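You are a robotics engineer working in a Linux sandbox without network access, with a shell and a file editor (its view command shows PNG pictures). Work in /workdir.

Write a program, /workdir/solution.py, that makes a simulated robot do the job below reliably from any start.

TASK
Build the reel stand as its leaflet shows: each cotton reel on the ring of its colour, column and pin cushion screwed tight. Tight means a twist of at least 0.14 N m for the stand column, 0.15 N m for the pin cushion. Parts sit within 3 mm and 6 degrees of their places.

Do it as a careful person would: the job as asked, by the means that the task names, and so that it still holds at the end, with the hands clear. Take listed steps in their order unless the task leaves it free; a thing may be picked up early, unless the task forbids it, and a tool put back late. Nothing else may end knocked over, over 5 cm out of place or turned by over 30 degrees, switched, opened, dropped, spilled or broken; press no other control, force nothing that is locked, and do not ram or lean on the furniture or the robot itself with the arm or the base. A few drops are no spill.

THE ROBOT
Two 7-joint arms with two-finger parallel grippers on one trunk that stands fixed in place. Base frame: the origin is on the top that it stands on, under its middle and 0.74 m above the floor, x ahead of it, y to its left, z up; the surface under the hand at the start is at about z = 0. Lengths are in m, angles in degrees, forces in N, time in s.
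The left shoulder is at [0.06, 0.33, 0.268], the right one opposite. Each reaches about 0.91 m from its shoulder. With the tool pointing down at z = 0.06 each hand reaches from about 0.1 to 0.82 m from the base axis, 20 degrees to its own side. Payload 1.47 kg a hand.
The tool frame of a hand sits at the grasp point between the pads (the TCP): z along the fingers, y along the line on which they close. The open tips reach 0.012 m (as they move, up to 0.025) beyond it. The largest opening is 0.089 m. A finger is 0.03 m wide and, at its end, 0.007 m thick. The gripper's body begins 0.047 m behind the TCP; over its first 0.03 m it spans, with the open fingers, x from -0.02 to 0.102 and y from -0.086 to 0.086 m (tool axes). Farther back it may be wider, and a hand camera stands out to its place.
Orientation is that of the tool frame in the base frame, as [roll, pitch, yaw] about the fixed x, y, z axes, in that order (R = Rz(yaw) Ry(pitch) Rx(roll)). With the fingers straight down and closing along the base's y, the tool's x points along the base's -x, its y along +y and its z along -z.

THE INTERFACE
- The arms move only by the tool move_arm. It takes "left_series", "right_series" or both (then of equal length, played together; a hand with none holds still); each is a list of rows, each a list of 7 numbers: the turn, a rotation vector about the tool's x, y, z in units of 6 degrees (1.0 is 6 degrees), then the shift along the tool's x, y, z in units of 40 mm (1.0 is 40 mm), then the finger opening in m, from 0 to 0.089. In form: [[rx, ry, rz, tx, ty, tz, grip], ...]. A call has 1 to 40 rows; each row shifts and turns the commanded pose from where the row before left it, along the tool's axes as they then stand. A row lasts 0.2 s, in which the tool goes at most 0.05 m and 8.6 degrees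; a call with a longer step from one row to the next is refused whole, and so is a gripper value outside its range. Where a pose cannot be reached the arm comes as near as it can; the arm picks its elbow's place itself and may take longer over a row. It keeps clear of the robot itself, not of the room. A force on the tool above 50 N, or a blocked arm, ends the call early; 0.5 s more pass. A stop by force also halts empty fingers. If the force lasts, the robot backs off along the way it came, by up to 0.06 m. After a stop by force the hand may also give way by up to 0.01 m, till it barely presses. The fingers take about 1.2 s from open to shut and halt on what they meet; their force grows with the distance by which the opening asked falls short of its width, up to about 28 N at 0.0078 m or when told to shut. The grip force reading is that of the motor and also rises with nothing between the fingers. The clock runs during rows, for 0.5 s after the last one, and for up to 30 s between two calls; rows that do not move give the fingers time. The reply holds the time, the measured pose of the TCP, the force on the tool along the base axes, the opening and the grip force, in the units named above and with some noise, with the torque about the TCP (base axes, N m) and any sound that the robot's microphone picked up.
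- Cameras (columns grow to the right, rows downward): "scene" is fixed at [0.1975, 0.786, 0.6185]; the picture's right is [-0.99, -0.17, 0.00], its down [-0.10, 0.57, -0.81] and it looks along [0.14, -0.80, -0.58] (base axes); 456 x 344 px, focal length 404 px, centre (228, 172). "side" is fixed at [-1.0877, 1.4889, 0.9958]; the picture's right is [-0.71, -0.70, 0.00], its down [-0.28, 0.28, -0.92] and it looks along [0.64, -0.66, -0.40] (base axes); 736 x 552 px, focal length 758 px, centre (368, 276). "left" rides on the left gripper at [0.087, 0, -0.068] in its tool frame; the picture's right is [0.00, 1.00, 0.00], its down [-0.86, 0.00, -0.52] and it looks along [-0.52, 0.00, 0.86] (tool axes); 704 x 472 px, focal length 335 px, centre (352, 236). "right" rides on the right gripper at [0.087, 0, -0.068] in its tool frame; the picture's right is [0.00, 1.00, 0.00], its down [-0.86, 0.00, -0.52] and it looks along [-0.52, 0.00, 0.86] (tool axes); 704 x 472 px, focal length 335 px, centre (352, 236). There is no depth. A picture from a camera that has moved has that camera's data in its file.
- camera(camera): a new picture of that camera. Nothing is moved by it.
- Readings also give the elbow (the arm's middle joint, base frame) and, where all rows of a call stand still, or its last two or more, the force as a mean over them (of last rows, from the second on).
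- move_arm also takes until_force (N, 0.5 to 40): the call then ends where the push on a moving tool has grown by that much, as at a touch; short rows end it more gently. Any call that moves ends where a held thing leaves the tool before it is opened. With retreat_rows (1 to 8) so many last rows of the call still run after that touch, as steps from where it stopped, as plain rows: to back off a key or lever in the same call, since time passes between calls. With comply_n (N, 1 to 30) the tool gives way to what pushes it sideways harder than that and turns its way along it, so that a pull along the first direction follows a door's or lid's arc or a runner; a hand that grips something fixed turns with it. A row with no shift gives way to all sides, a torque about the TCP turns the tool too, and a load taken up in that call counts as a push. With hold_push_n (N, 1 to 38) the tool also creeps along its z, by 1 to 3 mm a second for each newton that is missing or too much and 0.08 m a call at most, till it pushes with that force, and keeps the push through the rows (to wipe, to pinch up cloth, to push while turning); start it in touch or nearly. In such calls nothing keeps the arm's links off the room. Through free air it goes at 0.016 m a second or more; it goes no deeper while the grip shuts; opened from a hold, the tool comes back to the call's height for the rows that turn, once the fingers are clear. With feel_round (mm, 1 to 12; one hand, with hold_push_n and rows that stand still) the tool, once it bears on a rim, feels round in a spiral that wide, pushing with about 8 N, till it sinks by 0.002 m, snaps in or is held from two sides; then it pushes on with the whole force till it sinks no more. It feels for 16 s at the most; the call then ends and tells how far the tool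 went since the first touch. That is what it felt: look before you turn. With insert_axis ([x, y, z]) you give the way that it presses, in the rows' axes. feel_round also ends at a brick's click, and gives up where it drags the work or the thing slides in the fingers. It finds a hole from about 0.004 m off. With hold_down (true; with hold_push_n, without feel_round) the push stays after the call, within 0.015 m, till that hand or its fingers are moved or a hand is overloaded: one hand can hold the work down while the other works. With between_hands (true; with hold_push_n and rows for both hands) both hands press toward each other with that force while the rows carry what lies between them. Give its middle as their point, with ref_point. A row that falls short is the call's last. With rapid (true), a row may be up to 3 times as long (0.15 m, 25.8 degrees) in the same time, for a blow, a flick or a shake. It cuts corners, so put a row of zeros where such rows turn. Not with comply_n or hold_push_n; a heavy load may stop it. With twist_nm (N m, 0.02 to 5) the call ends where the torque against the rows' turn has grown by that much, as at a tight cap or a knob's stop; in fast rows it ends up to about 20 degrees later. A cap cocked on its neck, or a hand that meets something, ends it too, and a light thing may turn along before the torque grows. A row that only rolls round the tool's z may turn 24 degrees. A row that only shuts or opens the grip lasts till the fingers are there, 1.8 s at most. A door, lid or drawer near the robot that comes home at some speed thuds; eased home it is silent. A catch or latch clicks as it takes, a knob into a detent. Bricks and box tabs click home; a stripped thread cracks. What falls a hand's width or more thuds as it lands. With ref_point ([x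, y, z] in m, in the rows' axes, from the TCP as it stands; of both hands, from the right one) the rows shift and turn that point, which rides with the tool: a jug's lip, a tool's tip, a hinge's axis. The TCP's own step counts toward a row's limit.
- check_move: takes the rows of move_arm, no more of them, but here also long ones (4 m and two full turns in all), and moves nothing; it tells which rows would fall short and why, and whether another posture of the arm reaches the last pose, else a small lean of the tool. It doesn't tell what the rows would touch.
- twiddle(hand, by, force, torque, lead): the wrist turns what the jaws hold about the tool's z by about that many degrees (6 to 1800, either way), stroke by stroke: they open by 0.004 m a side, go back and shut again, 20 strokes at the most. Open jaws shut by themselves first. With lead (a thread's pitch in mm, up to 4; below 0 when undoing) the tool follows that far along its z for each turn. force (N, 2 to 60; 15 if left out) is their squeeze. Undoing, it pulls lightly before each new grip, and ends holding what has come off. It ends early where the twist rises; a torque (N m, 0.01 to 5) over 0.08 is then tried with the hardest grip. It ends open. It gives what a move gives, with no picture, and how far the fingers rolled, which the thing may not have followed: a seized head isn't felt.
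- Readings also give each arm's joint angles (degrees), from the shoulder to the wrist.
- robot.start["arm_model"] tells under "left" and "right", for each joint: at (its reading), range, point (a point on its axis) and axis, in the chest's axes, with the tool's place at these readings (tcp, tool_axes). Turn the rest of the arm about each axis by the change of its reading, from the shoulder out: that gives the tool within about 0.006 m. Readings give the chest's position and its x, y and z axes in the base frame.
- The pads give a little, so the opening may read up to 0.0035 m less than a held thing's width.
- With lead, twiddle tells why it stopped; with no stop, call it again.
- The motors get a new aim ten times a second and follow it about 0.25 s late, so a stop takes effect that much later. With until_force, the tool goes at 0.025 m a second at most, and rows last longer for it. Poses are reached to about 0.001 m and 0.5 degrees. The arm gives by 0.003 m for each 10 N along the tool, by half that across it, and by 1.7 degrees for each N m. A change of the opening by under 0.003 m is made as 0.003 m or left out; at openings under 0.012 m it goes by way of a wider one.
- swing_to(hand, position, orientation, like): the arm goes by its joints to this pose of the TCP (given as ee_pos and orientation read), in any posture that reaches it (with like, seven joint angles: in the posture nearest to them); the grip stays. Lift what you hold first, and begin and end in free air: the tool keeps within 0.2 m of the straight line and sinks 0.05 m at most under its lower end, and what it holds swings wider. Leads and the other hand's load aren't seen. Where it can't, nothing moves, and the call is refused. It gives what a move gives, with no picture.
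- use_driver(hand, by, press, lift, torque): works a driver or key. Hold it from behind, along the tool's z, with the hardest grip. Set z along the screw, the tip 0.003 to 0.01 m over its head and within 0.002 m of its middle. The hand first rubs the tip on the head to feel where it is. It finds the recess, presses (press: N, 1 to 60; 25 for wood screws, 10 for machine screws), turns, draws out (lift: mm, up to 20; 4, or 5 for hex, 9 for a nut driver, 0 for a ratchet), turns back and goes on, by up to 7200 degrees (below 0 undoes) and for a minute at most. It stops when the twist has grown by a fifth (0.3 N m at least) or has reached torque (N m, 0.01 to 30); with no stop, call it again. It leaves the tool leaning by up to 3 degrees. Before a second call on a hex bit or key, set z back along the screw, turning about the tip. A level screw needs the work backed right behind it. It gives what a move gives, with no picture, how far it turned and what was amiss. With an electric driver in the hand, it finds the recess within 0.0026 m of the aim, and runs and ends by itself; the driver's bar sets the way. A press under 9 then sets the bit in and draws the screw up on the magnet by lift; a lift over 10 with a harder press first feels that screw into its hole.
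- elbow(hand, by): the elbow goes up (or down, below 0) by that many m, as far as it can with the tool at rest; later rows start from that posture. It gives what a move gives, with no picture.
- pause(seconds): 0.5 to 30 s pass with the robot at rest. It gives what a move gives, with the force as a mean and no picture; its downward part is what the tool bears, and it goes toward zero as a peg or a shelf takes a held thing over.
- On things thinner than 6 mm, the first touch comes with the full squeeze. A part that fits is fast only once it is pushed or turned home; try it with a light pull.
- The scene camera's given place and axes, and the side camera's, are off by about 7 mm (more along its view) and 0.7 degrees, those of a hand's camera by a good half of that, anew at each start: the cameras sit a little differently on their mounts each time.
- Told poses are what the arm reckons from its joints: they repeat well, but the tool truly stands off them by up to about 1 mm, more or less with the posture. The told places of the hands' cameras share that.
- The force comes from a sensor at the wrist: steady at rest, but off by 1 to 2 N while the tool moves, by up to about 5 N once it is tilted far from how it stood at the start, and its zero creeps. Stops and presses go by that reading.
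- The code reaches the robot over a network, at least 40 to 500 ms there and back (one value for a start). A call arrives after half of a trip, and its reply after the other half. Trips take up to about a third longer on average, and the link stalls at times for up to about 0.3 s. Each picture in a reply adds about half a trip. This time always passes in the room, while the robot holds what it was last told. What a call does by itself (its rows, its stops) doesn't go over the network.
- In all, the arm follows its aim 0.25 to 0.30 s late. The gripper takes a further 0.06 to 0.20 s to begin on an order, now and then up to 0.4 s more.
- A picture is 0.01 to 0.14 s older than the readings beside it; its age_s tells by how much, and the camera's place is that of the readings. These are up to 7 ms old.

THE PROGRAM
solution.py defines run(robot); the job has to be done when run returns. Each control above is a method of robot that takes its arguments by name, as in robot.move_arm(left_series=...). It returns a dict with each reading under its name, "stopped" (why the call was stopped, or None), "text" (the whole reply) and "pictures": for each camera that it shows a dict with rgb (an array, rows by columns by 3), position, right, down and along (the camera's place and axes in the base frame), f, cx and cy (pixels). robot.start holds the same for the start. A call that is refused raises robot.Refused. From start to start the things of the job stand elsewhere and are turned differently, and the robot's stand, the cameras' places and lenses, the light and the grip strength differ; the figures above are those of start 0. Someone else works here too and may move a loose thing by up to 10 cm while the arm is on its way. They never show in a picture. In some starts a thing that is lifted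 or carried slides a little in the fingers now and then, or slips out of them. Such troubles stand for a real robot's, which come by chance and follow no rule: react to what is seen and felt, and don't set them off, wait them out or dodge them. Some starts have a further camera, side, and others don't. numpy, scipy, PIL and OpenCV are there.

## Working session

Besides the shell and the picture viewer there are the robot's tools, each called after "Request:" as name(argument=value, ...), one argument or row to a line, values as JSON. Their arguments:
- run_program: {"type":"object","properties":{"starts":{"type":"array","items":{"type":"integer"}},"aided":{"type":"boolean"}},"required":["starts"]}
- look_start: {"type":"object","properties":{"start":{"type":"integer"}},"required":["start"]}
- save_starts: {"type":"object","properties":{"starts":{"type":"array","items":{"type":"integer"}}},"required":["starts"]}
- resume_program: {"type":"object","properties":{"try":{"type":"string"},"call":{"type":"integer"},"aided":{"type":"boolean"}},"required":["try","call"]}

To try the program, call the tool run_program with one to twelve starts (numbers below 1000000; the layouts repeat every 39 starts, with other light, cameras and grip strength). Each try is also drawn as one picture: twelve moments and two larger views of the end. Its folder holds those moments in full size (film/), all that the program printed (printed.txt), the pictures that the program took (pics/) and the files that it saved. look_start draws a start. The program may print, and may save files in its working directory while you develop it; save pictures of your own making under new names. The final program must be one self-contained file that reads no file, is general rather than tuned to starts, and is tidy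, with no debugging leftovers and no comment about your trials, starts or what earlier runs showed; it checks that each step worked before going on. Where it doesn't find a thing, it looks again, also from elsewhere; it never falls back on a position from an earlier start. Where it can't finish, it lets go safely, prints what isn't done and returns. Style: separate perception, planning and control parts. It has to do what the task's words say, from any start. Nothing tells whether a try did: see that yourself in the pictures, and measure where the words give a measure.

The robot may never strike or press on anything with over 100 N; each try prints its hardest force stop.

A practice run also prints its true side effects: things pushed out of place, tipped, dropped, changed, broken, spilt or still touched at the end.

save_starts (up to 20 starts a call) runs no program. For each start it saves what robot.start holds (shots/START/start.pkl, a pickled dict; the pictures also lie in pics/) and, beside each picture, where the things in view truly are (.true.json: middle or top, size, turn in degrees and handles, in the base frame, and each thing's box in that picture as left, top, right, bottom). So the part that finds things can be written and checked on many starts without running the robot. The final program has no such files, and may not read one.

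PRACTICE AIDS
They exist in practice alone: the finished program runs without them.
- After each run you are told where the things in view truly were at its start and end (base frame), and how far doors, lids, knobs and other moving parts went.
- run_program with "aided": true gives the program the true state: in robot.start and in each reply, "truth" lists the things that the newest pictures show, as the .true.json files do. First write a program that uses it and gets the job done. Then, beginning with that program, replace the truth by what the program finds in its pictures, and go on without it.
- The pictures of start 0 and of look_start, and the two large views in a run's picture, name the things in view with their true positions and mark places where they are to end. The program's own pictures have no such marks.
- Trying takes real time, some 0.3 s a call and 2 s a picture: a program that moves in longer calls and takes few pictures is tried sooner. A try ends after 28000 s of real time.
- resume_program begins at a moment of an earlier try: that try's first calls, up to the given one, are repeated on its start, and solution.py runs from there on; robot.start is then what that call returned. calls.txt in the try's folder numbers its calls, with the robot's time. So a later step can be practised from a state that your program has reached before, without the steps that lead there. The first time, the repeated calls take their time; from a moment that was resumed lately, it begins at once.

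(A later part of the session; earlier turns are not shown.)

Request:
run_program(
  starts=[585,587,588,589,591,592,593,595,597,599,600,601],
  aided=true,
)

```text
start 585: the program ran to its end; ended at 1417 s after 554 calls; force stops 0; side effects: none; picture: runs/024_start585/film.png
truly, at the start (base frame, m): round stand foot middle [0.192, 0.036, 0.029], turned -122.0 degrees; reel pin middle [0.428, 0.321, 0.049], turned -93.0 degrees; cotton reel middle [0.368, -0.094, 0.031], turned -12.0 degrees; reel pin middle [0.426, 0.281, 0.049], turned -93.0 degrees; cotton reel middle [0.199, -0.108, 0.031], turned 37.0 degrees; reel pin middle [0.424, 0.241, 0.049], turned -93.0 degrees; cotton reel middle [0.308, -0.234, 0.031], turned -6.0 degrees; reel pin middle [0.422, 0.201, 0.049], turned -93.0 degrees; cotton reel middle [0.439, 0.019, 0.031], turned -86.0 degrees; reel pin middle [0.42, 0.161, 0.049], turned -93.0 degrees; cotton reel middle [0.385, -0.35, 0.022], turned -122.0 degrees; steel thimble middle [0.285, -0.187, 0.02], turned 13.0 degrees; button dish middle [0.204, 0.234, 0.018], turned 98.0 degrees; stand column middle [0.337, 0.333, 0.025], turned -139.0 degrees; pin cushion middle [0.388, -0.26, 0.038], turned 167.0 degrees; reel stand leaflet middle [0.61, -0.02, 0.133], turned -90.0 degrees
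truly, at the end (base frame, m): round stand foot middle [0.239, 0.03, 0.03], turned -128.0 degrees; reel pin middle [0.188, 0.01, 0.053], turned -63.0 degrees; cotton reel middle [0.247, 0.083, 0.057], turned 64.0 degrees; reel pin middle [0.231, -0.023, 0.053], turned 12.0 degrees; cotton reel middle [0.288, 0.05, 0.057], turned 5.0 degrees; reel pin middle [0.281, -0.003, 0.053], turned -93.0 degrees; cotton reel middle [0.281, -0.003, 0.057], turned -65.0 degrees; reel pin middle [0.288, 0.05, 0.053], turned -94.0 degrees; cotton reel middle [0.232, -0.024, 0.057], turned -145.0 degrees; reel pin middle [0.246, 0.083, 0.053], turned -33.0 degrees; cotton reel middle [0.188, 0.01, 0.057], turned 59.0 degrees; steel thimble middle [0.196, 0.064, 0.046], turned -62.0 degrees; button dish middle [0.239, 0.029, 0.137], turned 89.0 degrees; stand column middle [0.239, 0.03, 0.09], turned -162.0 degrees; pin cushion middle [0.239, 0.03, 0.161], turned 132.0 degrees
The reel stand is built.
robot time 1416 calls 554 pics 129 cpu 73

start 587: the program ran to its end; ended at 1391 s after 614 calls; force stops 0; side effects: none; picture: runs/024_start587/film.png
truly, at the start (base frame, m): round stand foot middle [0.29, 0.03, 0.03], turned -90.0 degrees; reel pin middle [0.365, 0.315, 0.049], turned -90.0 degrees; cotton reel middle [0.262, -0.123, 0.031], turned 111.0 degrees; reel pin middle [0.365, 0.275, 0.049], turned -90.0 degrees; cotton reel middle [0.419, 0.145, 0.031], turned 42.0 degrees; reel pin middle [0.365, 0.235, 0.049], turned -90.0 degrees; cotton reel middle [0.349, -0.271, 0.031], turned -47.0 degrees; reel pin middle [0.365, 0.195, 0.049], turned -90.0 degrees; cotton reel middle [0.432, -0.328, 0.022], turned 18.0 degrees; reel pin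 middle [0.365, 0.155, 0.049], turned -90.0 degrees; cotton reel middle [0.295, -0.222, 0.031], turned -127.0 degrees; steel thimble middle [0.132, 0.1, 0.011], turned 72.0 degrees; button dish middle [0.239, 0.308, 0.019], turned 72.0 degrees; stand column middle [0.12, -0.038, 0.02], turned 35.0 degrees; pin cushion middle [0.216, -0.262, 0.038], turned -65.0 degrees; reel stand leaflet middle [0.556, -0.022, 0.133], turned -91.0 degrees
truly, at the end (base frame, m): round stand foot middle [0.29, 0.03, 0.03], turned -90.0 degrees; reel pin middle [0.263, -0.016, 0.053], turned 149.0 degrees; cotton reel middle [0.264, 0.076, 0.057], turned -3.0 degrees; reel pin middle [0.317, -0.017, 0.053], turned -180.0 degrees; cotton reel middle [0.317, 0.076, 0.057], turned 117.0 degrees; reel pin middle [0.344, 0.03, 0.053], turned 0.0 degrees; cotton reel middle [0.344, 0.03, 0.057], turned -62.0 degrees; reel pin middle [0.317, 0.077, 0.053], turned -90.0 degrees; cotton reel middle [0.317, -0.017, 0.057], turned -111.0 degrees; reel pin middle [0.264, 0.076, 0.053], turned -5.0 degrees; cotton reel middle [0.263, -0.016, 0.057], turned 53.0 degrees; steel thimble middle [0.236, 0.031, 0.046], turned 72.0 degrees; button dish middle [0.29, 0.03, 0.137], turned 69.0 degrees; stand column middle [0.29, 0.03, 0.09], turned 108.0 degrees; pin cushion middle [0.29, 0.03, 0.161], turned -83.0 degrees
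Setback with the blue reel: a swing ended early (stopped (right hand): the held thing left the tool; the commanded pose is now the measured one).
The reel stand is built.
robot time 1391 calls 614 pics 133 cpu 95

start 588: the program ran to its end; ended at 1327 s after 583 calls; force stops 0; side effects: none; picture: runs/024_start588/film.png
truly, at the start (base frame, m): round stand foot middle [0.339, -0.075, 0.03], turned -90.0 degrees; reel pin middle [0.412, 0.211, 0.049], turned -90.0 degrees; cotton reel middle [0.358, -0.21, 0.031], turned -108.0 degrees; reel pin middle [0.412, 0.171, 0.049], turned -90.0 degrees; cotton reel middle [0.268, 0.093, 0.031], turned -62.0 degrees; reel pin middle [0.413, 0.131, 0.049], turned -90.0 degrees; cotton reel middle [0.374, -0.377, 0.031], turned -158.0 degrees; reel pin middle [0.413, 0.091, 0.049], turned -90.0 degrees; cotton reel middle [0.254, -0.338, 0.031], turned -28.0 degrees; reel pin middle [0.413, 0.051, 0.049], turned -90.0 degrees; cotton reel middle [0.267, -0.426, 0.014], turned 5.0 degrees; steel thimble middle [0.467, -0.16, 0.02], turned 119.0 degrees; button dish middle [0.194, 0.229, 0.018], turned -84.0 degrees; stand column middle [0.464, 0.045, 0.025], turned -164.0 degrees; pin cushion middle [0.097, -0.144, 0.028], turned -98.0 degrees; pin block middle [0.413, 0.131, 0.021], turned -90.0 degrees
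truly, at the end (base frame, m): round stand foot middle [0.339, -0.074, 0.03], turned -90.0 degrees; reel pin middle [0.312, -0.121, 0.053], turned -90.0 degrees; cotton reel middle [0.312, -0.029, 0.057], turned 12.0 degrees; reel pin middle [0.366, -0.121, 0.053], turned -91.0 degrees; cotton reel middle [0.365, -0.027, 0.057], turned -77.0 degrees; reel pin middle [0.393, -0.074, 0.053], turned 180.0 degrees; cotton reel middle [0.393, -0.073, 0.057], turned -174.0 degrees; reel pin middle [0.366, -0.027, 0.053], turned -90.0 degrees; cotton reel middle [0.365, -0.12, 0.057], turned -148.0 degrees; reel pin middle [0.312, -0.028, 0.053], turned -180.0 degrees; cotton reel middle [0.312, -0.121, 0.057], turned 78.0 degrees; steel thimble middle [0.285, -0.074, 0.046], turned 164.0 degrees; button dish middle [0.339, -0.074, 0.137], turned -85.0 degrees; stand column middle [0.339, -0.074, 0.09], turned -180.0 degrees; pin cushion middle [0.339, -0.074, 0.161], turned 50.0 degrees
The reel stand is built.
robot time 1327 calls 583 pics 124 cpu 87

start 589: the program ran to its end; ended at 1262 s after 547 calls; force stops 0; side effects: none; picture: runs/024_start589/film.png
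truly, at the start (base frame, m): round stand foot middle [0.334, -0.051, 0.03], turned -86.0 degrees; reel pin middle [0.391, 0.238, 0.049], turned -86.0 degrees; cotton reel middle [0.324, -0.326, 0.031], turned 177.0 degrees; reel pin middle [0.394, 0.198, 0.049], turned -86.0 degrees; cotton reel middle [0.43, -0.315, 0.031], turned 113.0 degrees; reel pin middle [0.396, 0.158, 0.049], turned -86.0 degrees; cotton reel middle [0.452, -0.025, 0.031], turned 36.0 degrees; reel pin middle [0.399, 0.118, 0.049], turned -86.0 degrees; cotton reel middle [0.22, -0.186, 0.031], turned 7.0 degrees; reel pin middle [0.401, 0.078, 0.049], turned -86.0 degrees; cotton reel middle [0.487, -0.463, 0.022], turned 75.0 degrees; steel thimble middle [0.236, -0.391, 0.01], turned -176.0 degrees; button dish middle [0.182, 0.099, 0.018], turned 77.0 degrees; stand column middle [0.171, -0.005, 0.02], turned -86.0 degrees; pin cushion middle [0.422, -0.436, 0.029], turned 103.0 degrees; pin block middle [0.396, 0.158, 0.021], turned -86.0 degrees
truly, at the end (base frame, m): round stand foot middle [0.334, -0.051, 0.03], turned -86.0 degrees; reel pin middle [0.311, -0.099, 0.053], turned -86.0 degrees; cotton reel middle [0.305, -0.007, 0.057], turned -61.0 degrees; reel pin middle [0.365, -0.095, 0.053], turned -56.0 degrees; cotton reel middle [0.358, -0.002, 0.057], turned 98.0 degrees; reel pin middle [0.388, -0.047, 0.053], turned -86.0 degrees; cotton reel middle [0.388, -0.046, 0.057], turned 52.0 degrees; reel pin middle [0.358, -0.002, 0.053], turned -86.0 degrees; cotton reel middle [0.365, -0.095, 0.057], turned -112.0 degrees; reel pin middle [0.304, -0.006, 0.053], turned -40.0 degrees; cotton reel middle [0.311, -0.099, 0.057], turned -17.0 degrees; steel thimble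 middle [0.28, -0.054, 0.046], turned -50.0 degrees; button dish middle [0.334, -0.051, 0.137], turned 74.0 degrees; stand column middle [0.334, -0.051, 0.09], turned 26.0 degrees; pin cushion middle [0.334, -0.051, 0.161], turned 85.0 degrees
The reel stand is built.
robot time 1262 calls 547 pics 122 cpu 73

start 591: the program ran to its end; ended at 1430 s after 663 calls; force stops 0; side effects: none; picture: runs/024_start591/film.png
truly, at the start (base frame, m): round stand foot middle [0.335, -0.018, 0.03], turned -88.0 degrees; reel pin middle [0.402, 0.269, 0.049], turned -88.0 degrees; cotton reel middle [0.169, -0.078, 0.014], turned -91.0 degrees; reel pin middle [0.403, 0.229, 0.049], turned -88.0 degrees; cotton reel middle [0.328, -0.181, 0.031], turned 103.0 degrees; reel pin middle [0.404, 0.189, 0.049], turned -88.0 degrees; cotton reel middle [0.266, -0.378, 0.022], turned 101.0 degrees; reel pin middle [0.406, 0.149, 0.049], turned -88.0 degrees; cotton reel middle [0.265, -0.138, 0.031], turned -15.0 degrees; reel pin middle [0.407, 0.109, 0.049], turned -88.0 degrees; cotton reel middle [0.497, 0.058, 0.023], turned -144.0 degrees; steel thimble middle [0.172, -0.148, 0.011], turned 75.0 degrees; button dish middle [0.19, 0.285, 0.019], turned 167.0 degrees; stand column middle [0.461, 0.344, 0.016], turned 31.0 degrees; pin cushion middle [0.185, -0.328, 0.029], turned -112.0 degrees; pin block middle [0.404, 0.189, 0.021], turned -88.0 degrees
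truly, at the end (base frame, m): round stand foot middle [0.336, -0.018, 0.03], turned -89.0 degrees; reel pin middle [0.309, -0.066, 0.053], turned -163.0 degrees; cotton reel middle [0.308, 0.028, 0.057], turned 52.0 degrees; reel pin middle [0.364, -0.064, 0.053], turned -88.0 degrees; cotton reel middle [0.361, 0.03, 0.057], turned 87.0 degrees; reel pin middle [0.39, -0.016, 0.053], turned -118.0 degrees; cotton reel middle [0.39, -0.016, 0.057], turned -94.0 degrees; reel pin middle [0.361, 0.03, 0.053], turned -73.0 degrees; cotton reel middle [0.364, -0.063, 0.057], turned -120.0 degrees; reel pin middle [0.307, 0.028, 0.053], turned -88.0 degrees; cotton reel middle [0.309, -0.065, 0.057], turned -83.0 degrees; steel thimble middle [0.281, -0.019, 0.046], turned -120.0 degrees; button dish middle [0.336, -0.019, 0.137], turned 161.0 degrees; stand column middle [0.336, -0.018, 0.09], turned -36.0 degrees; pin cushion middle [0.336, -0.018, 0.161], turned -153.0 degrees
Setback with the purple reel: there is no place to set it down.
Setback with the thimble: there is no free way for the arm.
The reel stand is built.
robot time 1430 calls 663 pics 141 cpu 108

start 592: the program ran to its end; ended at 1248 s after 570 calls; force stops 0; side effects: none; picture: runs/024_start592/film.png
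truly, at the start (base frame, m): round stand foot middle [0.296, 0.035, 0.03], turned -89.0 degrees; reel pin middle [0.366, 0.321, 0.049], turned -89.0 degrees; cotton reel middle [0.258, -0.324, 0.022], turned -63.0 degrees; reel pin middle [0.367, 0.281, 0.049], turned -89.0 degrees; cotton reel middle [0.438, -0.3, 0.022], turned 116.0 degrees; reel pin middle [0.368, 0.241, 0.049], turned -89.0 degrees; cotton reel middle [0.167, -0.204, 0.031], turned 68.0 degrees; reel pin middle [0.368, 0.201, 0.049], turned -89.0 degrees; cotton reel middle [0.422, -0.11, 0.031], turned 133.0 degrees; reel pin middle [0.369, 0.161, 0.049], turned -89.0 degrees; cotton reel middle [0.426, 0.004, 0.031], turned 61.0 degrees; steel thimble middle [0.306, -0.123, 0.02], turned -86.0 degrees; button dish middle [0.162, 0.16, 0.019], turned 89.0 degrees; stand column middle [0.277, 0.26, 0.025], turned 160.0 degrees; pin cushion middle [0.301, 0.174, 0.038], turned -144.0 degrees; reel stand leaflet middle [0.566, 0.027, 0.133], turned -91.0 degrees
truly, at the end (base frame, m): round stand foot middle [0.296, 0.035, 0.03], turned -89.0 degrees; reel pin middle [0.27, -0.012, 0.053], turned -90.0 degrees; cotton reel middle [0.269, 0.08, 0.057], turned -96.0 degrees; reel pin middle [0.324, -0.012, 0.053], turned -179.0 degrees; cotton reel middle [0.322, 0.082, 0.057], turned 119.0 degrees; reel pin middle [0.35, 0.036, 0.053], turned -19.0 degrees; cotton reel middle [0.349, 0.036, 0.057], turned 17.0 degrees; reel pin middle [0.322, 0.082, 0.053], turned -119.0 degrees; cotton reel middle [0.323, -0.012, 0.057], turned 30.0 degrees; reel pin middle [0.268, 0.081, 0.053], turned -104.0 degrees; cotton reel middle [0.27, -0.012, 0.057], turned -49.0 degrees; steel thimble middle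 [0.241, 0.034, 0.046], turned 18.0 degrees; button dish middle [0.296, 0.034, 0.137], turned 78.0 degrees; stand column middle [0.296, 0.035, 0.09], turned 33.0 degrees; pin cushion middle [0.296, 0.035, 0.161], turned 168.0 degrees
Setback with the yellow reel: a move ended early (stopped in row 5 (right hand): the held thing left the tool; the commanded pose is now the measured one).
Setback with the green reel: a swing ended early (stopped (left hand): the held thing left the tool; the commanded pose is now the measured one).
The reel stand is built.
robot time 1248 calls 570 pics 127 cpu 89

start 593: the program ran to its end; ended at 1302 s after 587 calls; force stops 0; side effects: none; picture: runs/024_start593/film.png
truly, at the start (base frame, m): round stand foot middle [0.305, -0.051, 0.03], turned -1.0 degrees; reel pin middle [0.42, 0.27, 0.049], turned -91.0 degrees; cotton reel middle [0.157, -0.327, 0.014], turned 84.0 degrees; reel pin middle [0.419, 0.23, 0.049], turned -91.0 degrees; cotton reel middle [0.277, -0.379, 0.022], turned 111.0 degrees; reel pin middle [0.419, 0.19, 0.049], turned -91.0 degrees; cotton reel middle [0.437, -0.224, 0.031], turned -102.0 degrees; reel pin middle [0.418, 0.15, 0.049], turned -91.0 degrees; cotton reel middle [0.226, -0.217, 0.031], turned -103.0 degrees; reel pin middle [0.418, 0.11, 0.049], turned -91.0 degrees; cotton reel middle [0.207, -0.166, 0.031], turned 105.0 degrees; steel thimble middle [0.228, -0.363, 0.011], turned -106.0 degrees; button dish middle [0.193, 0.089, 0.017], turned 3.0 degrees; stand column middle [0.274, 0.325, 0.02], turned 163.0 degrees; pin cushion middle [0.343, -0.253, 0.038], turned 13.0 degrees; reel stand leaflet middle [0.603, -0.032, 0.133], turned -89.0 degrees
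truly, at the end (base frame, m): round stand foot middle [0.305, -0.051, 0.03], turned -1.0 degrees; reel pin middle [0.351, -0.079, 0.053], turned -90.0 degrees; cotton reel middle [0.258, -0.076, 0.057], turned -142.0 degrees; reel pin middle [0.352, -0.025, 0.053], turned -1.0 degrees; cotton reel middle [0.259, -0.024, 0.057], turned 99.0 degrees; reel pin middle [0.306, 0.003, 0.053], turned -106.0 degrees; cotton reel middle [0.305, 0.003, 0.057], turned -90.0 degrees; reel pin middle [0.258, -0.023, 0.053], turned -91.0 degrees; cotton reel middle [0.351, -0.025, 0.057], turned -165.0 degrees; reel pin middle [0.258, -0.077, 0.053], turned -117.0 degrees; cotton reel middle [0.352, -0.079, 0.057], turned 120.0 degrees; steel thimble middle [0.305, -0.105, 0.046], turned -137.0 degrees; button dish middle [0.305, -0.051, 0.137], turned 7.0 degrees; stand column middle [0.305, -0.051, 0.09], turned 146.0 degrees; pin cushion middle [0.305, -0.051, 0.161], turned 6.0 degrees
Setback with the green reel: the fingers did not close on it as they should.
The reel stand is built.
robot time 1302 calls 587 pics 130 cpu 88

start 595: the program ran to its end; ended at 1301 s after 572 calls; force stops 0; side effects: none; picture: runs/024_start595/film.png
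truly, at the start (base frame, m): round stand foot middle [0.204, -0.09, 0.03], turned -19.0 degrees; reel pin middle [0.362, 0.208, 0.049], turned -91.0 degrees; cotton reel middle [0.361, -0.32, 0.031], turned 123.0 degrees; reel pin middle [0.361, 0.168, 0.049], turned -91.0 degrees; cotton reel middle [0.287, -0.256, 0.031], turned -175.0 degrees; reel pin middle [0.361, 0.128, 0.049], turned -91.0 degrees; cotton reel middle [0.18, -0.284, 0.031], turned -97.0 degrees; reel pin middle [0.36, 0.088, 0.049], turned -91.0 degrees; cotton reel middle [0.191, -0.234, 0.031], turned 76.0 degrees; reel pin middle [0.359, 0.048, 0.049], turned -91.0 degrees; cotton reel middle [0.394, -0.051, 0.031], turned 95.0 degrees; steel thimble middle [0.46, -0.332, 0.011], turned 130.0 degrees; button dish middle [0.2, 0.113, 0.019], turned -108.0 degrees; stand column middle [0.218, 0.281, 0.019], turned 134.0 degrees; pin cushion middle [0.213, -0.38, 0.038], turned -35.0 degrees; pin block middle [0.361, 0.128, 0.021], turned -91.0 degrees
truly, at the end (base frame, m): round stand foot middle [0.203, -0.09, 0.03], turned -19.0 degrees; reel pin middle [0.239, -0.131, 0.053], turned -31.0 degrees; cotton reel middle [0.15, -0.1, 0.057], turned -42.0 degrees; reel pin middle [0.256, -0.079, 0.053], turned -98.0 degrees; cotton reel middle [0.167, -0.05, 0.057], turned -84.0 degrees; reel pin middle [0.22, -0.039, 0.053], turned -153.0 degrees; cotton reel middle [0.219, -0.039, 0.057], turned -99.0 degrees; reel pin middle [0.168, -0.049, 0.053], turned -93.0 degrees; cotton reel middle [0.255, -0.079, 0.057], turned 30.0 degrees; reel pin middle [0.15, -0.1, 0.053], turned -61.0 degrees; cotton reel middle [0.238, -0.13, 0.057], turned 79.0 degrees; steel thimble middle [0.186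, -0.141, 0.046], turned -49.0 degrees; button dish middle [0.203, -0.09, 0.137], turned -100.0 degrees; stand column middle [0.203, -0.09, 0.09], turned 72.0 degrees; pin cushion middle [0.203, -0.09, 0.161], turned 36.0 degrees
Setback with the cushion: it is not where it was.
The reel stand is built.
robot time 1301 calls 572 pics 127 cpu 92

start 597: the program ran to its end; ended at 1434 s after 593 calls; force stops 0; side effects: reel stand cushion is still touched; picture: runs/024_start597/film.png
truly, at the start (base frame, m): round stand foot middle [0.296, -0.047, 0.03], turned -87.0 degrees; reel pin middle [0.356, 0.241, 0.049], turned -87.0 degrees; cotton reel middle [0.473, -0.151, 0.014], turned -84.0 degrees; reel pin middle [0.358, 0.201, 0.049], turned -87.0 degrees; cotton reel middle [0.19, -0.209, 0.031], turned -126.0 degrees; reel pin middle [0.36, 0.161, 0.049], turned -87.0 degrees; cotton reel middle [0.385, -0.151, 0.031], turned 156.0 degrees; reel pin middle [0.362, 0.122, 0.049], turned -87.0 degrees; cotton reel middle [0.333, -0.238, 0.031], turned -45.0 degrees; reel pin middle [0.364, 0.082, 0.049], turned -87.0 degrees; cotton reel middle [0.181, -0.153, 0.031], turned 81.0 degrees; steel thimble middle [0.277, -0.209, 0.02], turned 85.0 degrees; button dish middle [0.186, 0.277, 0.017], turned 143.0 degrees; stand column middle [0.525, 0.219, 0.016], turned 176.0 degrees; pin cushion middle [0.195, -0.456, 0.028], turned -103.0 degrees; pin block middle [0.36, 0.161, 0.021], turned -87.0 degrees
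truly, at the end (base frame, m): round stand foot middle [0.296, -0.047, 0.03], turned -87.0 degrees; reel pin middle [0.271, -0.095, 0.053], turned 95.0 degrees; cotton reel middle [0.267, -0.002, 0.057], turned -60.0 degrees; reel pin middle [0.326, -0.092, 0.053], turned -83.0 degrees; cotton reel middle [0.32, 0.001, 0.057], turned -115.0 degrees; reel pin middle [0.349, -0.045, 0.053], turned -75.0 degrees; cotton reel middle [0.349, -0.044, 0.057], turned -99.0 degrees; reel pin middle [0.32, 0.001, 0.053], turned -86.0 degrees; cotton reel middle [0.326, -0.091, 0.057], turned -147.0 degrees; reel pin middle [0.267, -0.002, 0.053], turned -12.0 degrees; cotton reel middle [0.272, -0.095, 0.057], turned 12.0 degrees; steel thimble middle [0.242, -0.051, 0.046], turned 55.0 degrees; button dish middle [0.297, -0.048, 0.137], turned 139.0 degrees; stand column middle [0.296, -0.047, 0.09], turned 163.0 degrees; pin cushion middle [0.479, -0.469, 0.084], turned 148.0 degrees; reel stand leaflet middle [0.6, -0.079, 0.133], turned -88.0 degrees
Setback with the purple reel: a swing ended early (stopped (left hand): the held thing left the tool; the commanded pose is now the measured one).
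Setback with the cushion: there is no free way for the arm.
                for azimuth in range(0, 360, 45)), key=trouble)[:10]
                   ^^^^^^^^^^^^^^^^^^^^^^^^^^^^^^^^^^^^^^^^^^^^^^^
  File "solution.py", line 1781, in trouble
    gaps = self.space.hand_gap(tools, width + 0.014, [part], floor=False)
  File "solution.py", line 1409, in hand_gap
    return np.minimum.reduce([self.room_gap(fingers, ignore, floor), self.room_gap(palm, ignore),
                              ~~~~~~~~~~~~~^^^^^^^^^^^^^^^^^^^^^^^^
  File "solution.py", line 1376, in room_gap
    low, high = centres.min((0, 1)), centres.max((0, 1))
                ~~~~~~~~~~~^^^^^^^^
    return umr_minimum(a, axis, None, out, keepdims, initial, where)
ValueError: zero-size array to reduction operation minimum which has no identity

robot time 1429 calls 593 pics 126 cpu 107

start 599: the program ran to its end; ended at 1307 s after 569 calls; force stops 0; side effects: none; picture: runs/024_start599/film.png
truly, at the start (base frame, m): round stand foot middle [0.325, -0.007, 0.03], turned -91.0 degrees; reel pin middle [0.407, 0.277, 0.049], turned -91.0 degrees; cotton reel middle [0.189, -0.1, 0.031], turned 75.0 degrees; reel pin middle [0.406, 0.237, 0.049], turned -91.0 degrees; cotton reel middle [0.188, -0.366, 0.022], turned 22.0 degrees; reel pin middle [0.405, 0.197, 0.049], turned -91.0 degrees; cotton reel middle [0.191, -0.271, 0.031], turned 125.0 degrees; reel pin middle [0.404, 0.157, 0.049], turned -91.0 degrees; cotton reel middle [0.493, -0.267, 0.014], turned -97.0 degrees; reel pin middle [0.403, 0.117, 0.049], turned -91.0 degrees; cotton reel middle [0.392, -0.258, 0.031], turned -71.0 degrees; steel thimble middle [0.285, -0.118, 0.02], turned -176.0 degrees; button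 dish middle [0.3, 0.14, 0.019], turned -55.0 degrees; stand column middle [0.439, 0.343, 0.016], turned -111.0 degrees; pin cushion middle [0.309, -0.259, 0.038], turned -44.0 degrees; pin block middle [0.405, 0.197, 0.021], turned -91.0 degrees
truly, at the end (base frame, m): round stand foot middle [0.325, -0.006, 0.03], turned -91.0 degrees; reel pin middle [0.298, -0.052, 0.053], turned 149.0 degrees; cotton reel middle [0.3, 0.04, 0.057], turned -147.0 degrees; reel pin middle [0.351, -0.053, 0.053], turned -92.0 degrees; cotton reel middle [0.352, 0.04, 0.057], turned 52.0 degrees; reel pin middle [0.379, -0.007, 0.053], turned 176.0 degrees; cotton reel middle [0.379, -0.008, 0.057], turned 114.0 degrees; reel pin middle [0.353, 0.04, 0.053], turned -92.0 degrees; cotton reel middle [0.352, -0.054, 0.057], turned -4.0 degrees; reel pin middle [0.3, 0.041, 0.053], turned -76.0 degrees; cotton reel middle [0.298, -0.051, 0.057], turned -101.0 degrees; steel thimble middle [0.271, -0.005, 0.046], turned -86.0 degrees; button dish middle [0.325, -0.006, 0.137], turned -64.0 degrees; stand column middle [0.325, -0.006, 0.09], turned -156.0 degrees; pin cushion middle [0.325, -0.006, 0.161], turned -66.0 degrees
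Setback with the blue reel: a swing ended early (stopped (left hand): the held thing left the tool; the commanded pose is now the measured one).
The reel stand is built.
robot time 1307 calls 569 pics 128 cpu 86

start 600: the program ran to its end; ended at 1314 s after 608 calls; force stops 0; side effects: none; picture: runs/024_start600/film.png
truly, at the start (base frame, m): round stand foot middle [0.341, -0.068, 0.03], turned -90.0 degrees; reel pin middle [0.415, 0.217, 0.049], turned -90.0 degrees; cotton reel middle [0.421, -0.387, 0.031], turned -23.0 degrees; reel pin middle [0.415, 0.177, 0.049], turned -90.0 degrees; cotton reel middle [0.458, -0.118, 0.031], turned 35.0 degrees; reel pin middle [0.415, 0.137, 0.049], turned -90.0 degrees; cotton reel middle [0.48, -0.211, 0.031], turned -97.0 degrees; reel pin middle [0.415, 0.097, 0.049], turned -90.0 degrees; cotton reel middle [0.508, -0.352, 0.014], turned -105.0 degrees; reel pin middle [0.416, 0.057, 0.049], turned -90.0 degrees; cotton reel middle [0.352, -0.369, 0.031], turned 52.0 degrees; steel thimble middle [0.364, -0.421, 0.011], turned -115.0 degrees; button dish middle [0.184, -0.157, 0.016], turned 91.0 degrees; stand column middle [0.116, 0.047, 0.016], turned 37.0 degrees; pin cushion middle [0.167, -0.376, 0.023], turned 131.0 degrees; pin block middle [0.415, 0.137, 0.021], turned -90.0 degrees
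truly, at the end (base frame, m): round stand foot middle [0.342, -0.068, 0.03], turned -90.0 degrees; reel pin middle [0.315, -0.115, 0.053], turned 30.0 degrees; cotton reel middle [0.315, -0.021, 0.057], turned 96.0 degrees; reel pin middle [0.369, -0.115, 0.053], turned -90.0 degrees; cotton reel middle [0.368, -0.022, 0.057], turned -99.0 degrees; reel pin middle [0.396, -0.068, 0.053], turned -30.0 degrees; cotton reel middle [0.397, -0.067, 0.057], turned -141.0 degrees; reel pin middle [0.368, -0.021, 0.053], turned -90.0 degrees; cotton reel middle [0.369, -0.115, 0.057], turned 106.0 degrees; reel pin middle [0.314, -0.021, 0.053], turned 151.0 degrees; cotton reel middle [0.315, -0.114, 0.057], turned 11.0 degrees; steel thimble middle [0.288, -0.068, 0.046], turned 20.0 degrees; button dish middle [0.342, -0.068, 0.137], turned 98.0 degrees; stand column middle [0.342, -0.068, 0.09], turned 76.0 degrees; pin cushion middle [0.342, -0.068, 0.161], turned -133.0 degrees
The reel stand is built.
robot time 1314 calls 608 pics 136 cpu 84

start 601: the program ran to its end; ended at 920 s after 376 calls; force stops 0; side effects: none; picture: runs/024_start601/film.png
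truly, at the start (base frame, m): round stand foot middle [0.325, -0.122, 0.03], turned 93.0 degrees; reel pin middle [0.381, 0.215, 0.049], turned -92.0 degrees; cotton reel middle [0.125, -0.125, 0.014], turned -94.0 degrees; reel pin middle [0.38, 0.175, 0.049], turned -92.0 degrees; cotton reel middle [0.431, -0.421, 0.022], turned 132.0 degrees; reel pin middle [0.378, 0.135, 0.049], turned -92.0 degrees; cotton reel middle [0.171, -0.281, 0.031], turned 128.0 degrees; reel pin middle [0.377, 0.095, 0.049], turned -92.0 degrees; cotton reel middle [0.321, -0.27, 0.031], turned 48.0 degrees; reel pin middle [0.375, 0.055, 0.049], turned -92.0 degrees; cotton reel middle [0.457, -0.348, 0.014], turned 80.0 degrees; steel thimble middle [0.291, -0.371, 0.02], turned 25.0 degrees; button dish middle [0.193, 0.21, 0.019], turned -111.0 degrees; stand column middle [0.133, 0.113, 0.02], turned -141.0 degrees; pin cushion middle [0.161, -0.009, 0.038], turned 80.0 degrees; pin block middle [0.378, 0.135, 0.021], turned -92.0 degrees
truly, at the end (base frame, m): round stand foot middle [0.325, -0.122, 0.03], turned 93.0 degrees; reel pin middle [0.35, -0.074, 0.053], turned -107.0 degrees; cotton reel middle [0.125, -0.125, 0.014], turned -94.0 degrees; reel pin middle [0.285, -0.089, 0.039], turned 140.0 degrees; cotton reel middle [0.431, -0.421, 0.022], turned 132.0 degrees; reel pin middle [0.271, -0.124, 0.053], turned -63.0 degrees; cotton reel middle [0.171, -0.281, 0.031], turned 128.0 degrees; reel pin middle [0.3, -0.17, 0.053], turned -150.0 degrees; cotton reel middle [0.321, -0.27, 0.031], turned 48.0 degrees; reel pin middle [0.354, -0.167, 0.053], turned -123.0 degrees; cotton reel middle [0.457, -0.348, 0.014], turned 80.0 degrees; steel thimble middle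 [0.291, -0.371, 0.02], turned 25.0 degrees; button dish middle [0.193, 0.21, 0.019], turned -111.0 degrees; stand column middle [0.325, -0.122, 0.09], turned -30.0 degrees; pin cushion middle [0.161, -0.009, 0.038], turned 80.0 degrees
Setback with the pin for the blue ring: a swing ended early (stopped (left hand): the held thing left the tool; the commanded pose is now the measured one).
Setback with the pin for the blue ring: the fingers did not close on it as they should.
Setback with the pin for the blue ring: the fingers met something on their way down.
Setback with the pin for the blue ring: there is no way to take it.
Setback with the pin for the blue ring: there is no way to take it.
Setback with the pin for the blue ring: there is no way to take it.
Setback with the pin for the blue ring: there is no way to take it.
Setback with the pin for the blue ring: there is no way to take it.
Not done: the pin for the blue ring, the red reel, the yellow reel, the green reel, the blue reel, the purple reel, the thimble, the dish, the cushion.
robot time 920 calls 376 pics 85 cpu 172
```

```bash
cd /workdir; cat rep.py; grep -n "RECOVER\|REFUSED\|left the tool" runs/024_start*/log.txt | cut -c1-260
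```

```text
"""summarise logs of a run number: setbacks and odd things"""
import sys,glob,re
for d in sorted(glob.glob(f'/workdir/runs/{sys.argv[1]}_start*'),key=lambda d:int(d.split('start')[-1])):
    L=open(d+'/log.txt').read().split('\n'); out=[]
    for i,l in enumerate(L):
        if 'RECOVER Setback' in l: out.append(l[:18].strip()+' '+re.sub(r"stopped in row \d+ \((\w)\w+ hand\)|; the commanded.*?'\)",'',l.split('Setback(')[1])[:150])
        elif 'SWEEP' in l and i: out.append(l.strip())
        elif 'press_home False' in l or 'Traceback' in l or '-> None' in l: out.append(l.strip()[:110])
    print(d.split('/')[-1],'refused',sum('REFUSED' in l for l in L),'feel',sum("'feel_round'" in l for l in L),'nothome',sum(re.search('is_home.*False',l) is not None for l in L),L[-2].strip()[:40])
    for o in out[:int(sys.argv[2]) if len(sys.argv)>2 else 8]: print('    ',o)
runs/024_start585/log.txt:23:  152 c75 p21 RECOVER None []
runs/024_start587/log.txt:170:  826 c419 p96   reply right ['hand', 'position', 'orientation', 'like'] (381.8,-93.0,182.0) op 0.0000 F [-2.8  3.   0.9] heard: thud | stopped (right hand): the held thing left the tool
runs/024_start587/log.txt:171:  826 c419 p96 RECOVER Setback('a swing ended early (stopped (right hand): the held thing left the tool; the commanded pose is now the measured one)') ['mount', 'fit', 'insert', 'bring_over_seat', 'approach', 'travel', 'swing']
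runs/024_start591/log.txt:180:  859 c433 p99 RECOVER Setback('there is no place to set it down') ['mount', 'set_down']
runs/024_start591/log.txt:206:  992 c512 p113 REFUSED left {'hand': '', 'position': [0.334, -0.183, 0.098], 'orientation': '', 'like': [76.718, 25.918, -10.72, 108.634, -22.124, 39.978, 83.7]} the robot refused an order (it found no way there; nothing moved)
runs/024_start591/log.txt:207:  992 c513 p113 REFUSED left {'hand': '', 'position': [0.172, -0.158, 0.082], 'orientation': '', 'like': [77.4, 16.8, -0.4, 121.9, 0.8, 40.1, -13.6]} the robot refused an order (it found no way there; nothing moved)
runs/024_start591/log.txt:208:  992 c514 p113 REFUSED left {'hand': '', 'position': [0.384, -0.183, 0.138], 'orientation': '', 'like': [72.109, 25.725, -10.651, 102.172, -19.212, 44.659, 75.682]} the robot refused an order (it found no way there; nothing moved
runs/024_start591/log.txt:209:  992 c515 p113 REFUSED left {'hand': '', 'position': [0.334, -0.183, 0.148], 'orientation': '', 'like': [76.703, 21.246, -10.214, 106.601, -20.921, 46.41, 81.138]} the robot refused an order (it found no way there; nothing moved)
runs/024_start591/log.txt:210:  992 c515 p113 RECOVER Setback('there is no free way for the arm') ['mount', 'set_down', 'approach', 'travel']
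runs/024_start592/log.txt:135:  654 c326 p77   reply right [] (437.6,-300.2,109.4) op 0.0000 F [-1.1  0.4 -0.4] stopped in row 5 (right hand): the held thing left the tool
runs/024_start592/log.txt:136:  654 c326 p77 RECOVER Setback('a move ended early (stopped in row 5 (right hand): the held thing left the tool; the commanded pose is now the measured one)') ['mount', 'take', 'glide']
runs/024_start592/log.txt:154:  746 c380 p88   reply left ['hand', 'position', 'orientation', 'like'] (170.9,-201.2,117.9) op 0.0000 F [ 0.4  1.  -0.2] stopped (left hand): the held thing left the tool
runs/024_start592/log.txt:155:  746 c380 p88 RECOVER Setback('a swing ended early (stopped (left hand): the held thing left the tool; the commanded pose is now the measured one)') ['mount', 'fit', 'insert', 'bring_over_seat', 'approach', 'travel', 'swing']
runs/024_start593/log.txt:126:  642 c311 p72 REFUSED left {'hand': '', 'position': [0.284, 0.197, 0.111], 'orientation': '', 'like': [-5.515, -29.167, 3.489, 172.305, 59.618, 58.399, 44.568]} the robot refused an order (it found no way there; nothing moved)
runs/024_start593/log.txt:159:  797 c391 p88 RECOVER Setback('the fingers did not close on it as they should') ['mount', 'take', 'close_on']
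runs/024_start595/log.txt:207:  972 c482 p109 RECOVER Setback('it is not where it was') ['mount', 'take', 'confirm']
runs/024_start597/log.txt:192: 1157 c470 p106   reply left ['hand', 'position', 'orientation', 'like'] (187.7,-150.2,123.9) op 0.0000 F [ 2.  -1.4  0.3] stopped (left hand): the held thing left the tool
runs/024_start597/log.txt:193: 1157 c470 p106 RECOVER Setback('a swing ended early (stopped (left hand): the held thing left the tool; the commanded pose is now the measured one)') ['mount', 'fit', 'insert', 'bring_over_seat', 'approach', 'travel', 'swing']
runs/024_start597/log.txt:234: 1413 c575 p126 REFUSED right {'hand': '', 'position': [0.324, -0.254, 0.1], 'orientation': '', 'like': [-130.162, 59.796, 111.428, 174.099, 124.753, -6.242, 169.0]} the robot refused an order (it found no way there; nothing moved
runs/024_start597/log.txt:235: 1415 c577 p126 REFUSED right {'hand': '', 'position': [0.324, -0.254, 0.1], 'orientation': '', 'like': [-130.162, 59.796, 111.428, 174.099, 124.753, -6.242, 169.0]} the robot refused an order (it found no way there; nothing moved
runs/024_start597/log.txt:236: 1415 c578 p126 REFUSED right {'hand': '', 'position': [0.374, -0.254, 0.14], 'orientation': '', 'like': [-120.028, 56.872, 114.565, 163.112, 132.893, -9.242, 169.0]} the robot refused an order (it found no way there; nothing move
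runs/024_start597/log.txt:237: 1418 c580 p126 REFUSED right {'hand': '', 'position': [0.324, -0.254, 0.1], 'orientation': '', 'like': [-130.162, 59.796, 111.428, 174.099, 124.753, -6.242, 169.0]} the robot refused an order (it found no way there; nothing moved
runs/024_start597/log.txt:238: 1418 c580 p126 RECOVER Setback('there is no free way for the arm') ['mount', 'set_down', 'approach', 'travel']
runs/024_start597/log.txt:239: 1422 c583 p126 REFUSED right {'hand': '', 'position': [0.397, -0.249, 0.1], 'orientation': '', 'like': [-59.914, 6.792, 43.922, 146.549, 56.19, 64.081, -147.815]} the robot refused an order (it found no way there; nothing moved)
runs/024_start597/log.txt:240: 1425 c585 p126 REFUSED right {'hand': '', 'position': [0.397, -0.249, 0.1], 'orientation': '', 'like': [-59.914, 6.792, 43.922, 146.549, 56.19, 64.081, -147.815]} the robot refused an order (it found no way there; nothing moved)
runs/024_start597/log.txt:241: 1427 c587 p126 REFUSED right {'hand': '', 'position': [0.397, -0.249, 0.1], 'orientation': '', 'like': [-59.914, 6.792, 43.922, 146.549, 56.19, 64.081, -147.815]} the robot refused an order (it found no way there; nothing moved)
runs/024_start597/log.txt:242: 1429 c589 p126 REFUSED right {'hand': '', 'position': [0.397, -0.249, 0.1], 'orientation': '', 'like': [-59.914, 6.792, 43.922, 146.549, 56.19, 64.081, -147.815]} the robot refused an order (it found no way there; nothing moved)
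runs/024_start597/log.txt:243: 1429 c590 p126 REFUSED right {'hand': '', 'position': [0.4, -0.256, 0.142], 'orientation': '', 'like': [-12.232, -11.996, 4.936, 148.808, 44.788, 57.907, -127.009]} the robot refused an order (it found no way there; nothing moved
runs/024_start597/log.txt:244: 1429 c591 p126 REFUSED right {'hand': '', 'position': [0.4, -0.306, 0.152], 'orientation': '', 'like': [-16.596, -11.101, 0.359, 145.678, 39.262, 63.207, -130.007]} the robot refused an order (it found no way there; nothing moved
runs/024_start597/log.txt:245: 1429 c592 p126 REFUSED right {'hand': '', 'position': [0.45, -0.306, 0.142], 'orientation': '', 'like': [-15.521, -1.022, 1.55, 136.866, 40.615, 61.191, -129.512]} the robot refused an order (it found no way there; nothing moved)
runs/024_start597/log.txt:246: 1429 c593 p126 REFUSED right {'hand': '', 'position': [0.4, -0.356, 0.142], 'orientation': '', 'like': [-20.359, -6.432, -3.569, 142.23, 35.784, 65.335, -135.282]} the robot refused an order (it found no way there; nothing moved)
runs/024_start599/log.txt:169:  850 c404 p93   reply left ['hand', 'position', 'orientation', 'like'] (301.0,278.3,110.8) op 0.0000 F [ 0.7 -1.2  0.8] stopped (left hand): the held thing left the tool
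runs/024_start599/log.txt:170:  850 c404 p93 RECOVER Setback('a swing ended early (stopped (left hand): the held thing left the tool; the commanded pose is now the measured one)') ['mount', 'set_down', 'approach', 'travel', 'swing']
runs/024_start601/log.txt:99:  576 c256 p60   reply left ['hand', 'position', 'orientation', 'like'] (303.2,-67.3,237.4) op 0.0000 F [ 0.1  0.1 -0.1] heard: thud | stopped (left hand): the held thing left the tool
runs/024_start601/log.txt:100:  576 c256 p60 RECOVER Setback('a swing ended early (stopped (left hand): the held thing left the tool; the commanded pose is now the measured one)') ['mount', 'fit', 'insert', 'bring_over_seat', 'approach', 'travel', 'swing']
runs/024_start601/log.txt:106:  614 c275 p63 RECOVER Setback('the fingers did not close on it as they should') ['mount', 'take', 'close_on']
runs/024_start601/log.txt:128:  720 c328 p75 RECOVER Setback('the fingers met something on their way down') ['mount', 'take', 'close_on', 'go_round']
runs/024_start601/log.txt:131:  740 c338 p77 RECOVER Setback('there is no way to take it') ['mount', 'make_room']
runs/024_start601/log.txt:134:  777 c347 p79 RECOVER Setback('there is no way to take it') ['mount', 'make_room']
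runs/024_start601/log.txt:137:  815 c356 p81 RECOVER Setback('there is no way to take it') ['mount', 'make_room']
runs/024_start601/log.txt:140:  854 c365 p83 RECOVER Setback('there is no way to take it') ['mount', 'make_room']
runs/024_start601/log.txt:143:  893 c374 p85 RECOVER Setback('there is no way to take it') ['mount', 'make_room']
```

```bash
cd /workdir && sed -n '225,250p' runs/024_start597/log.txt | cut -c1-250; tail -22 runs/024_start597/calls.txt | cut -c1-260; echo; sed -n '95,132p' runs/024_start601/log.txt | cut -c1-250
```

```text
 1350 c552 p122   reply left ['until_force'] (299.7,-48.9,147.0) op 0.0792 F [ 1.2 -1.9  1. ] stopped in row 22 (left hand): TOUCH
 1350 c552 p122 press_home True z over seat (0.3,-0.4,0.2)
 1357 c557 p123 foot [122] (296.5,-46.6,29.0) yaw 3.1 sup 0.66 n 65 err(0.5,0.4,-1.0) tilt 0/0 
 1357 c557 p123 onmate dish [122] off (0.0,-0.1,-1.3) m 0.74 err(-0.5,1.2,-1.8) tilt 0/0
 1357 c557 p123 is_home dish True
 1379 c565 p125 find cushion [123, 124] (194.4,-456.2,31.1) m 0.71 err(-0.6,-0.2,3.1) tilt 166/165
 1379 c565 p125 PLAN cushion (194.4,-456.2,31.1) t166 az-61 -> (70, 'right', 'cost 2.9 lean 126 open 0.064') dt 2
 1388 c568 p126 confirmed cushion err(-0.5,-0.2,2.9) tilt 166/165 m 0.45
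 1397 c571 p126 shut right (198.7,-463.8,27.4) op 0.0492
 1413 c575 p126 REFUSED right {'hand': '', 'position': [0.324, -0.254, 0.1], 'orientation': '', 'like': [-130.162, 59.796, 111.428, 174.099, 124.753, -6.242, 169.0]} the robot refused an order (it found no way there; nothing moved)
 1415 c577 p126 REFUSED right {'hand': '', 'position': [0.324, -0.254, 0.1], 'orientation': '', 'like': [-130.162, 59.796, 111.428, 174.099, 124.753, -6.242, 169.0]} the robot refused an order (it found no way there; nothing moved)
 1415 c578 p126 REFUSED right {'hand': '', 'position': [0.374, -0.254, 0.14], 'orientation': '', 'like': [-120.028, 56.872, 114.565, 163.112, 132.893, -9.242, 169.0]} the robot refused an order (it found no way there; nothing moved)
 1418 c580 p126 REFUSED right {'hand': '', 'position': [0.324, -0.254, 0.1], 'orientation': '', 'like': [-130.162, 59.796, 111.428, 174.099, 124.753, -6.242, 169.0]} the robot refused an order (it found no way there; nothing moved)
 1418 c580 p126 RECOVER Setback('there is no free way for the arm') ['mount', 'set_down', 'approach', 'travel']
 1422 c583 p126 REFUSED right {'hand': '', 'position': [0.397, -0.249, 0.1], 'orientation': '', 'like': [-59.914, 6.792, 43.922, 146.549, 56.19, 64.081, -147.815]} the robot refused an order (it found no way there; nothing moved)
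 1425 c585 p126 REFUSED right {'hand': '', 'position': [0.397, -0.249, 0.1], 'orientation': '', 'like': [-59.914, 6.792, 43.922, 146.549, 56.19, 64.081, -147.815]} the robot refused an order (it found no way there; nothing moved)
 1427 c587 p126 REFUSED right {'hand': '', 'position': [0.397, -0.249, 0.1], 'orientation': '', 'like': [-59.914, 6.792, 43.922, 146.549, 56.19, 64.081, -147.815]} the robot refused an order (it found no way there; nothing moved)
 1429 c589 p126 REFUSED right {'hand': '', 'position': [0.397, -0.249, 0.1], 'orientation': '', 'like': [-59.914, 6.792, 43.922, 146.549, 56.19, 64.081, -147.815]} the robot refused an order (it found no way there; nothing moved)
 1429 c590 p126 REFUSED right {'hand': '', 'position': [0.4, -0.256, 0.142], 'orientation': '', 'like': [-12.232, -11.996, 4.936, 148.808, 44.788, 57.907, -127.009]} the robot refused an order (it found no way there; nothing moved)
 1429 c591 p126 REFUSED right {'hand': '', 'position': [0.4, -0.306, 0.152], 'orientation': '', 'like': [-16.596, -11.101, 0.359, 145.678, 39.262, 63.207, -130.007]} the robot refused an order (it found no way there; nothing moved)
 1429 c592 p126 REFUSED right {'hand': '', 'position': [0.45, -0.306, 0.142], 'orientation': '', 'like': [-15.521, -1.022, 1.55, 136.866, 40.615, 61.191, -129.512]} the robot refused an order (it found no way there; nothing moved)
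 1429 c593 p126 REFUSED right {'hand': '', 'position': [0.4, -0.356, 0.142], 'orientation': '', 'like': [-20.359, -6.432, -3.569, 142.23, 35.784, 65.335, -135.282]} the robot refused an order (it found no way there; nothing moved)
 1429 c593 p126 Traceback (most recent call last):
  File "solution.py", line 2559, in attempt
    action(*arguments)
    ~~~~~~^^^^^^^^^^^^
560 1367.5 s swing_to
561 1369.1 s pause
562 1369.6 s camera
563 1377.2 s swing_to
564 1378.8 s pause
565 1379.3 s camera
566 1386.0 s swing_to
567 1387.6 s pause
568 1388.1 s camera
569 1390.8 s move_arm
570 1395.0 s move_arm
571 1397.3 s move_arm
572 1399.4 s move_arm
573 1409.5 s swing_to
574 1412.8 s swing_to
575 1414.8 s swing_to
576 1417.8 s swing_to
577 1419.9 s pause
578 1421.9 s move_arm
579 1425.0 s swing_to
580 1426.9 s swing_to
581 1428.8 s swing_to

  559 c248 p59 onmate pin for the blue ring [57, 58] off (-95.8,-247.5,-4.0) m 0.56 err(-0.3,0.1,-0.0) tilt 0/0
  559 c248 p59 PLAN pin for the blue ring (379.7,175.1,49.0) t0 az-156 -> (None, 'left', 'cost 0.2 lean 0 open 0.022') dt 0
  565 c251 p60 confirmed pin for the blue ring err(-0.3,0.2,-0.1) tilt 0/0 m 0.47
  572 c254 p60 shut left (379.9,175.4,90.2) op 0.0080
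  576 c256 p60   reply left ['hand', 'position', 'orientation', 'like'] (303.2,-67.3,237.4) op 0.0000 F [ 0.1  0.1 -0.1] heard: thud | stopped (left hand): the held thing left the tool
  576 c256 p60 RECOVER Setback('a swing ended early (stopped (left hand): the held thing left the tool; the commanded pose is now the measured one)') ['mount', 'fit', 'insert', 'bring_over_seat', 'approach', 'travel', 'swing']
  591 c267 p62 find pin for the blue ring [60, 61] (295.5,-77.2,38.7) m 0.51 err(10.5,12.8,-0.3) tilt 90/90
  591 c267 p62 onmate pin for the blue ring [60, 61] off (-83.3,-126.4,-4.2) m 0.24 err(-8.2,-161.4,-0.2) tilt 6/0
  591 c267 p62 PLAN pin for the blue ring (295.5,-77.2,38.7) t90 az50 -> (90, 'left', 'cost 9.4 lean 90 open 0.022') dt 10
  606 c271 p63 confirmed pin for the blue ring err(10.2,12.4,-0.3) tilt 90/90 m 0.54
  613 c274 p63 shut left (318.2,-50.5,61.7) op 0.0000
  614 c275 p63 RECOVER Setback('the fingers did not close on it as they should') ['mount', 'take', 'close_on']
  626 c283 p65 find pin for the purple ring [63, 64] (381.3,214.8,69.3) m 0.45 err(0.3,-0.2,20.3) tilt 0/0
  626 c283 p65 onmate pin for the purple ring [63, 64] off (-45.2,-287.1,-4.1) m 0.68 err(0.3,-0.1,-0.1) tilt 0/0
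  626 c283 p65 PLAN pin for the purple ring (381.3,214.9,48.9) t0 az-96 -> (None, 'left', 'cost 0.1 lean 0 open 0.022') dt 0
  632 c286 p66 confirmed pin for the purple ring err(0.2,-0.1,-0.3) tilt 0/0 m 0.58
  639 c289 p66 shut left (381.8,215.0,89.4) op 0.0080
  644 c293 p67 inhand pin for the purple ring 66 shift (-0.1,0.1,-0.0) ang 0.1 m 0.73 err(0.0,0.0,-0.5) tilt 0/0 | before err(0.2,-0.0,-0.5) tilt 0/0
  644 c293 p67 foot [66] (324.4,-122.3,29.0) yaw -177.3 sup 0.78 n 232 err(-0.6,-0.3,-1.0) tilt 0/0 
  652 c296 p68 inhand pin for the purple ring 67 shift (-0.1,-0.0,-0.0) ang 0.1 m 0.74 err(-0.4,0.0,-0.7) tilt 0/0 | before err(-0.4,-0.1,-0.7) tilt 0/0
  652 c296 p68 foot [67] (324.5,-122.3,29.0) yaw -177.4 sup 0.79 n 196 err(-0.5,-0.3,-1.0) tilt 0/0 
  660 c299 p68 press_home True z over seat (-0.6,-0.4,-0.5)
  668 c304 p69 foot [68] (324.5,-122.2,29.0) yaw -177.4 sup 0.80 n 213 err(-0.5,-0.2,-1.0) tilt 0/0 
  668 c304 p69 onmate pin for the purple ring [68] off (-0.3,0.3,3.6) m 0.70 err(-0.4,-0.5,3.6) tilt 0/0
  668 c304 p69 is_home pin for the purple ring False
  678 c313 p72 foot [69, 70, 71] (324.3,-121.8,29.0) yaw -177.4 sup 0.78 n 733 err(-0.7,0.2,-1.0) tilt 0/0 
  678 c313 p72 onmate pin for the purple ring [69, 70, 71] off (-0.5,-0.2,-0.7) m 0.73 err(-0.4,0.3,-0.7) tilt 0/0
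  678 c313 p72 is_home pin for the purple ring True
  691 c320 p74 find pin for the blue ring [72, 73] (284.1,-88.4,40.6) m 0.74 err(-0.9,0.6,1.6) tilt 93/90
  691 c320 p74 onmate pin for the blue ring [72, 73] off (-93.2,-247.7,-4.2) m 0.21 err(26.9,249.3,-4.2) tilt 6/0
  691 c320 p74 PLAN pin for the blue ring (284.1,-88.4,40.6) t87 az51 -> (None, 'right', 'cost 10.0 lean 28 open 0.022') dt 11
  714 c326 p75 confirmed pin for the blue ring err(-0.5,-0.7,-0.8) tilt 90/90 m 0.73
  720 c328 p75   reply right ['until_force'] (311.5,-58.5,60.2) op 0.0220 F [-0.1 -0.3  1.7] stopped in row 15 (right hand): TOUCH
  720 c328 p75 RECOVER Setback('the fingers met something on their way down') ['mount', 'take', 'close_on', 'go_round']
  740 c338 p77 find pin for the blue ring [75, 76] (284.6,-89.6,38.6) m 0.78 err(-0.4,-0.6,-0.4) tilt 90/90
  740 c338 p77 PLAN pin for the blue ring (284.6,-89.6,38.6) t90 az50 -> None dt 16
  740 c338 p77 RECOVER Setback('there is no way to take it') ['mount', 'make_room']
  777 c347 p79 find pin for the blue ring [77, 78] (284.7,-89.5,39.4) m 0.79 err(-0.3,-0.5,0.4) tilt 90/90
```

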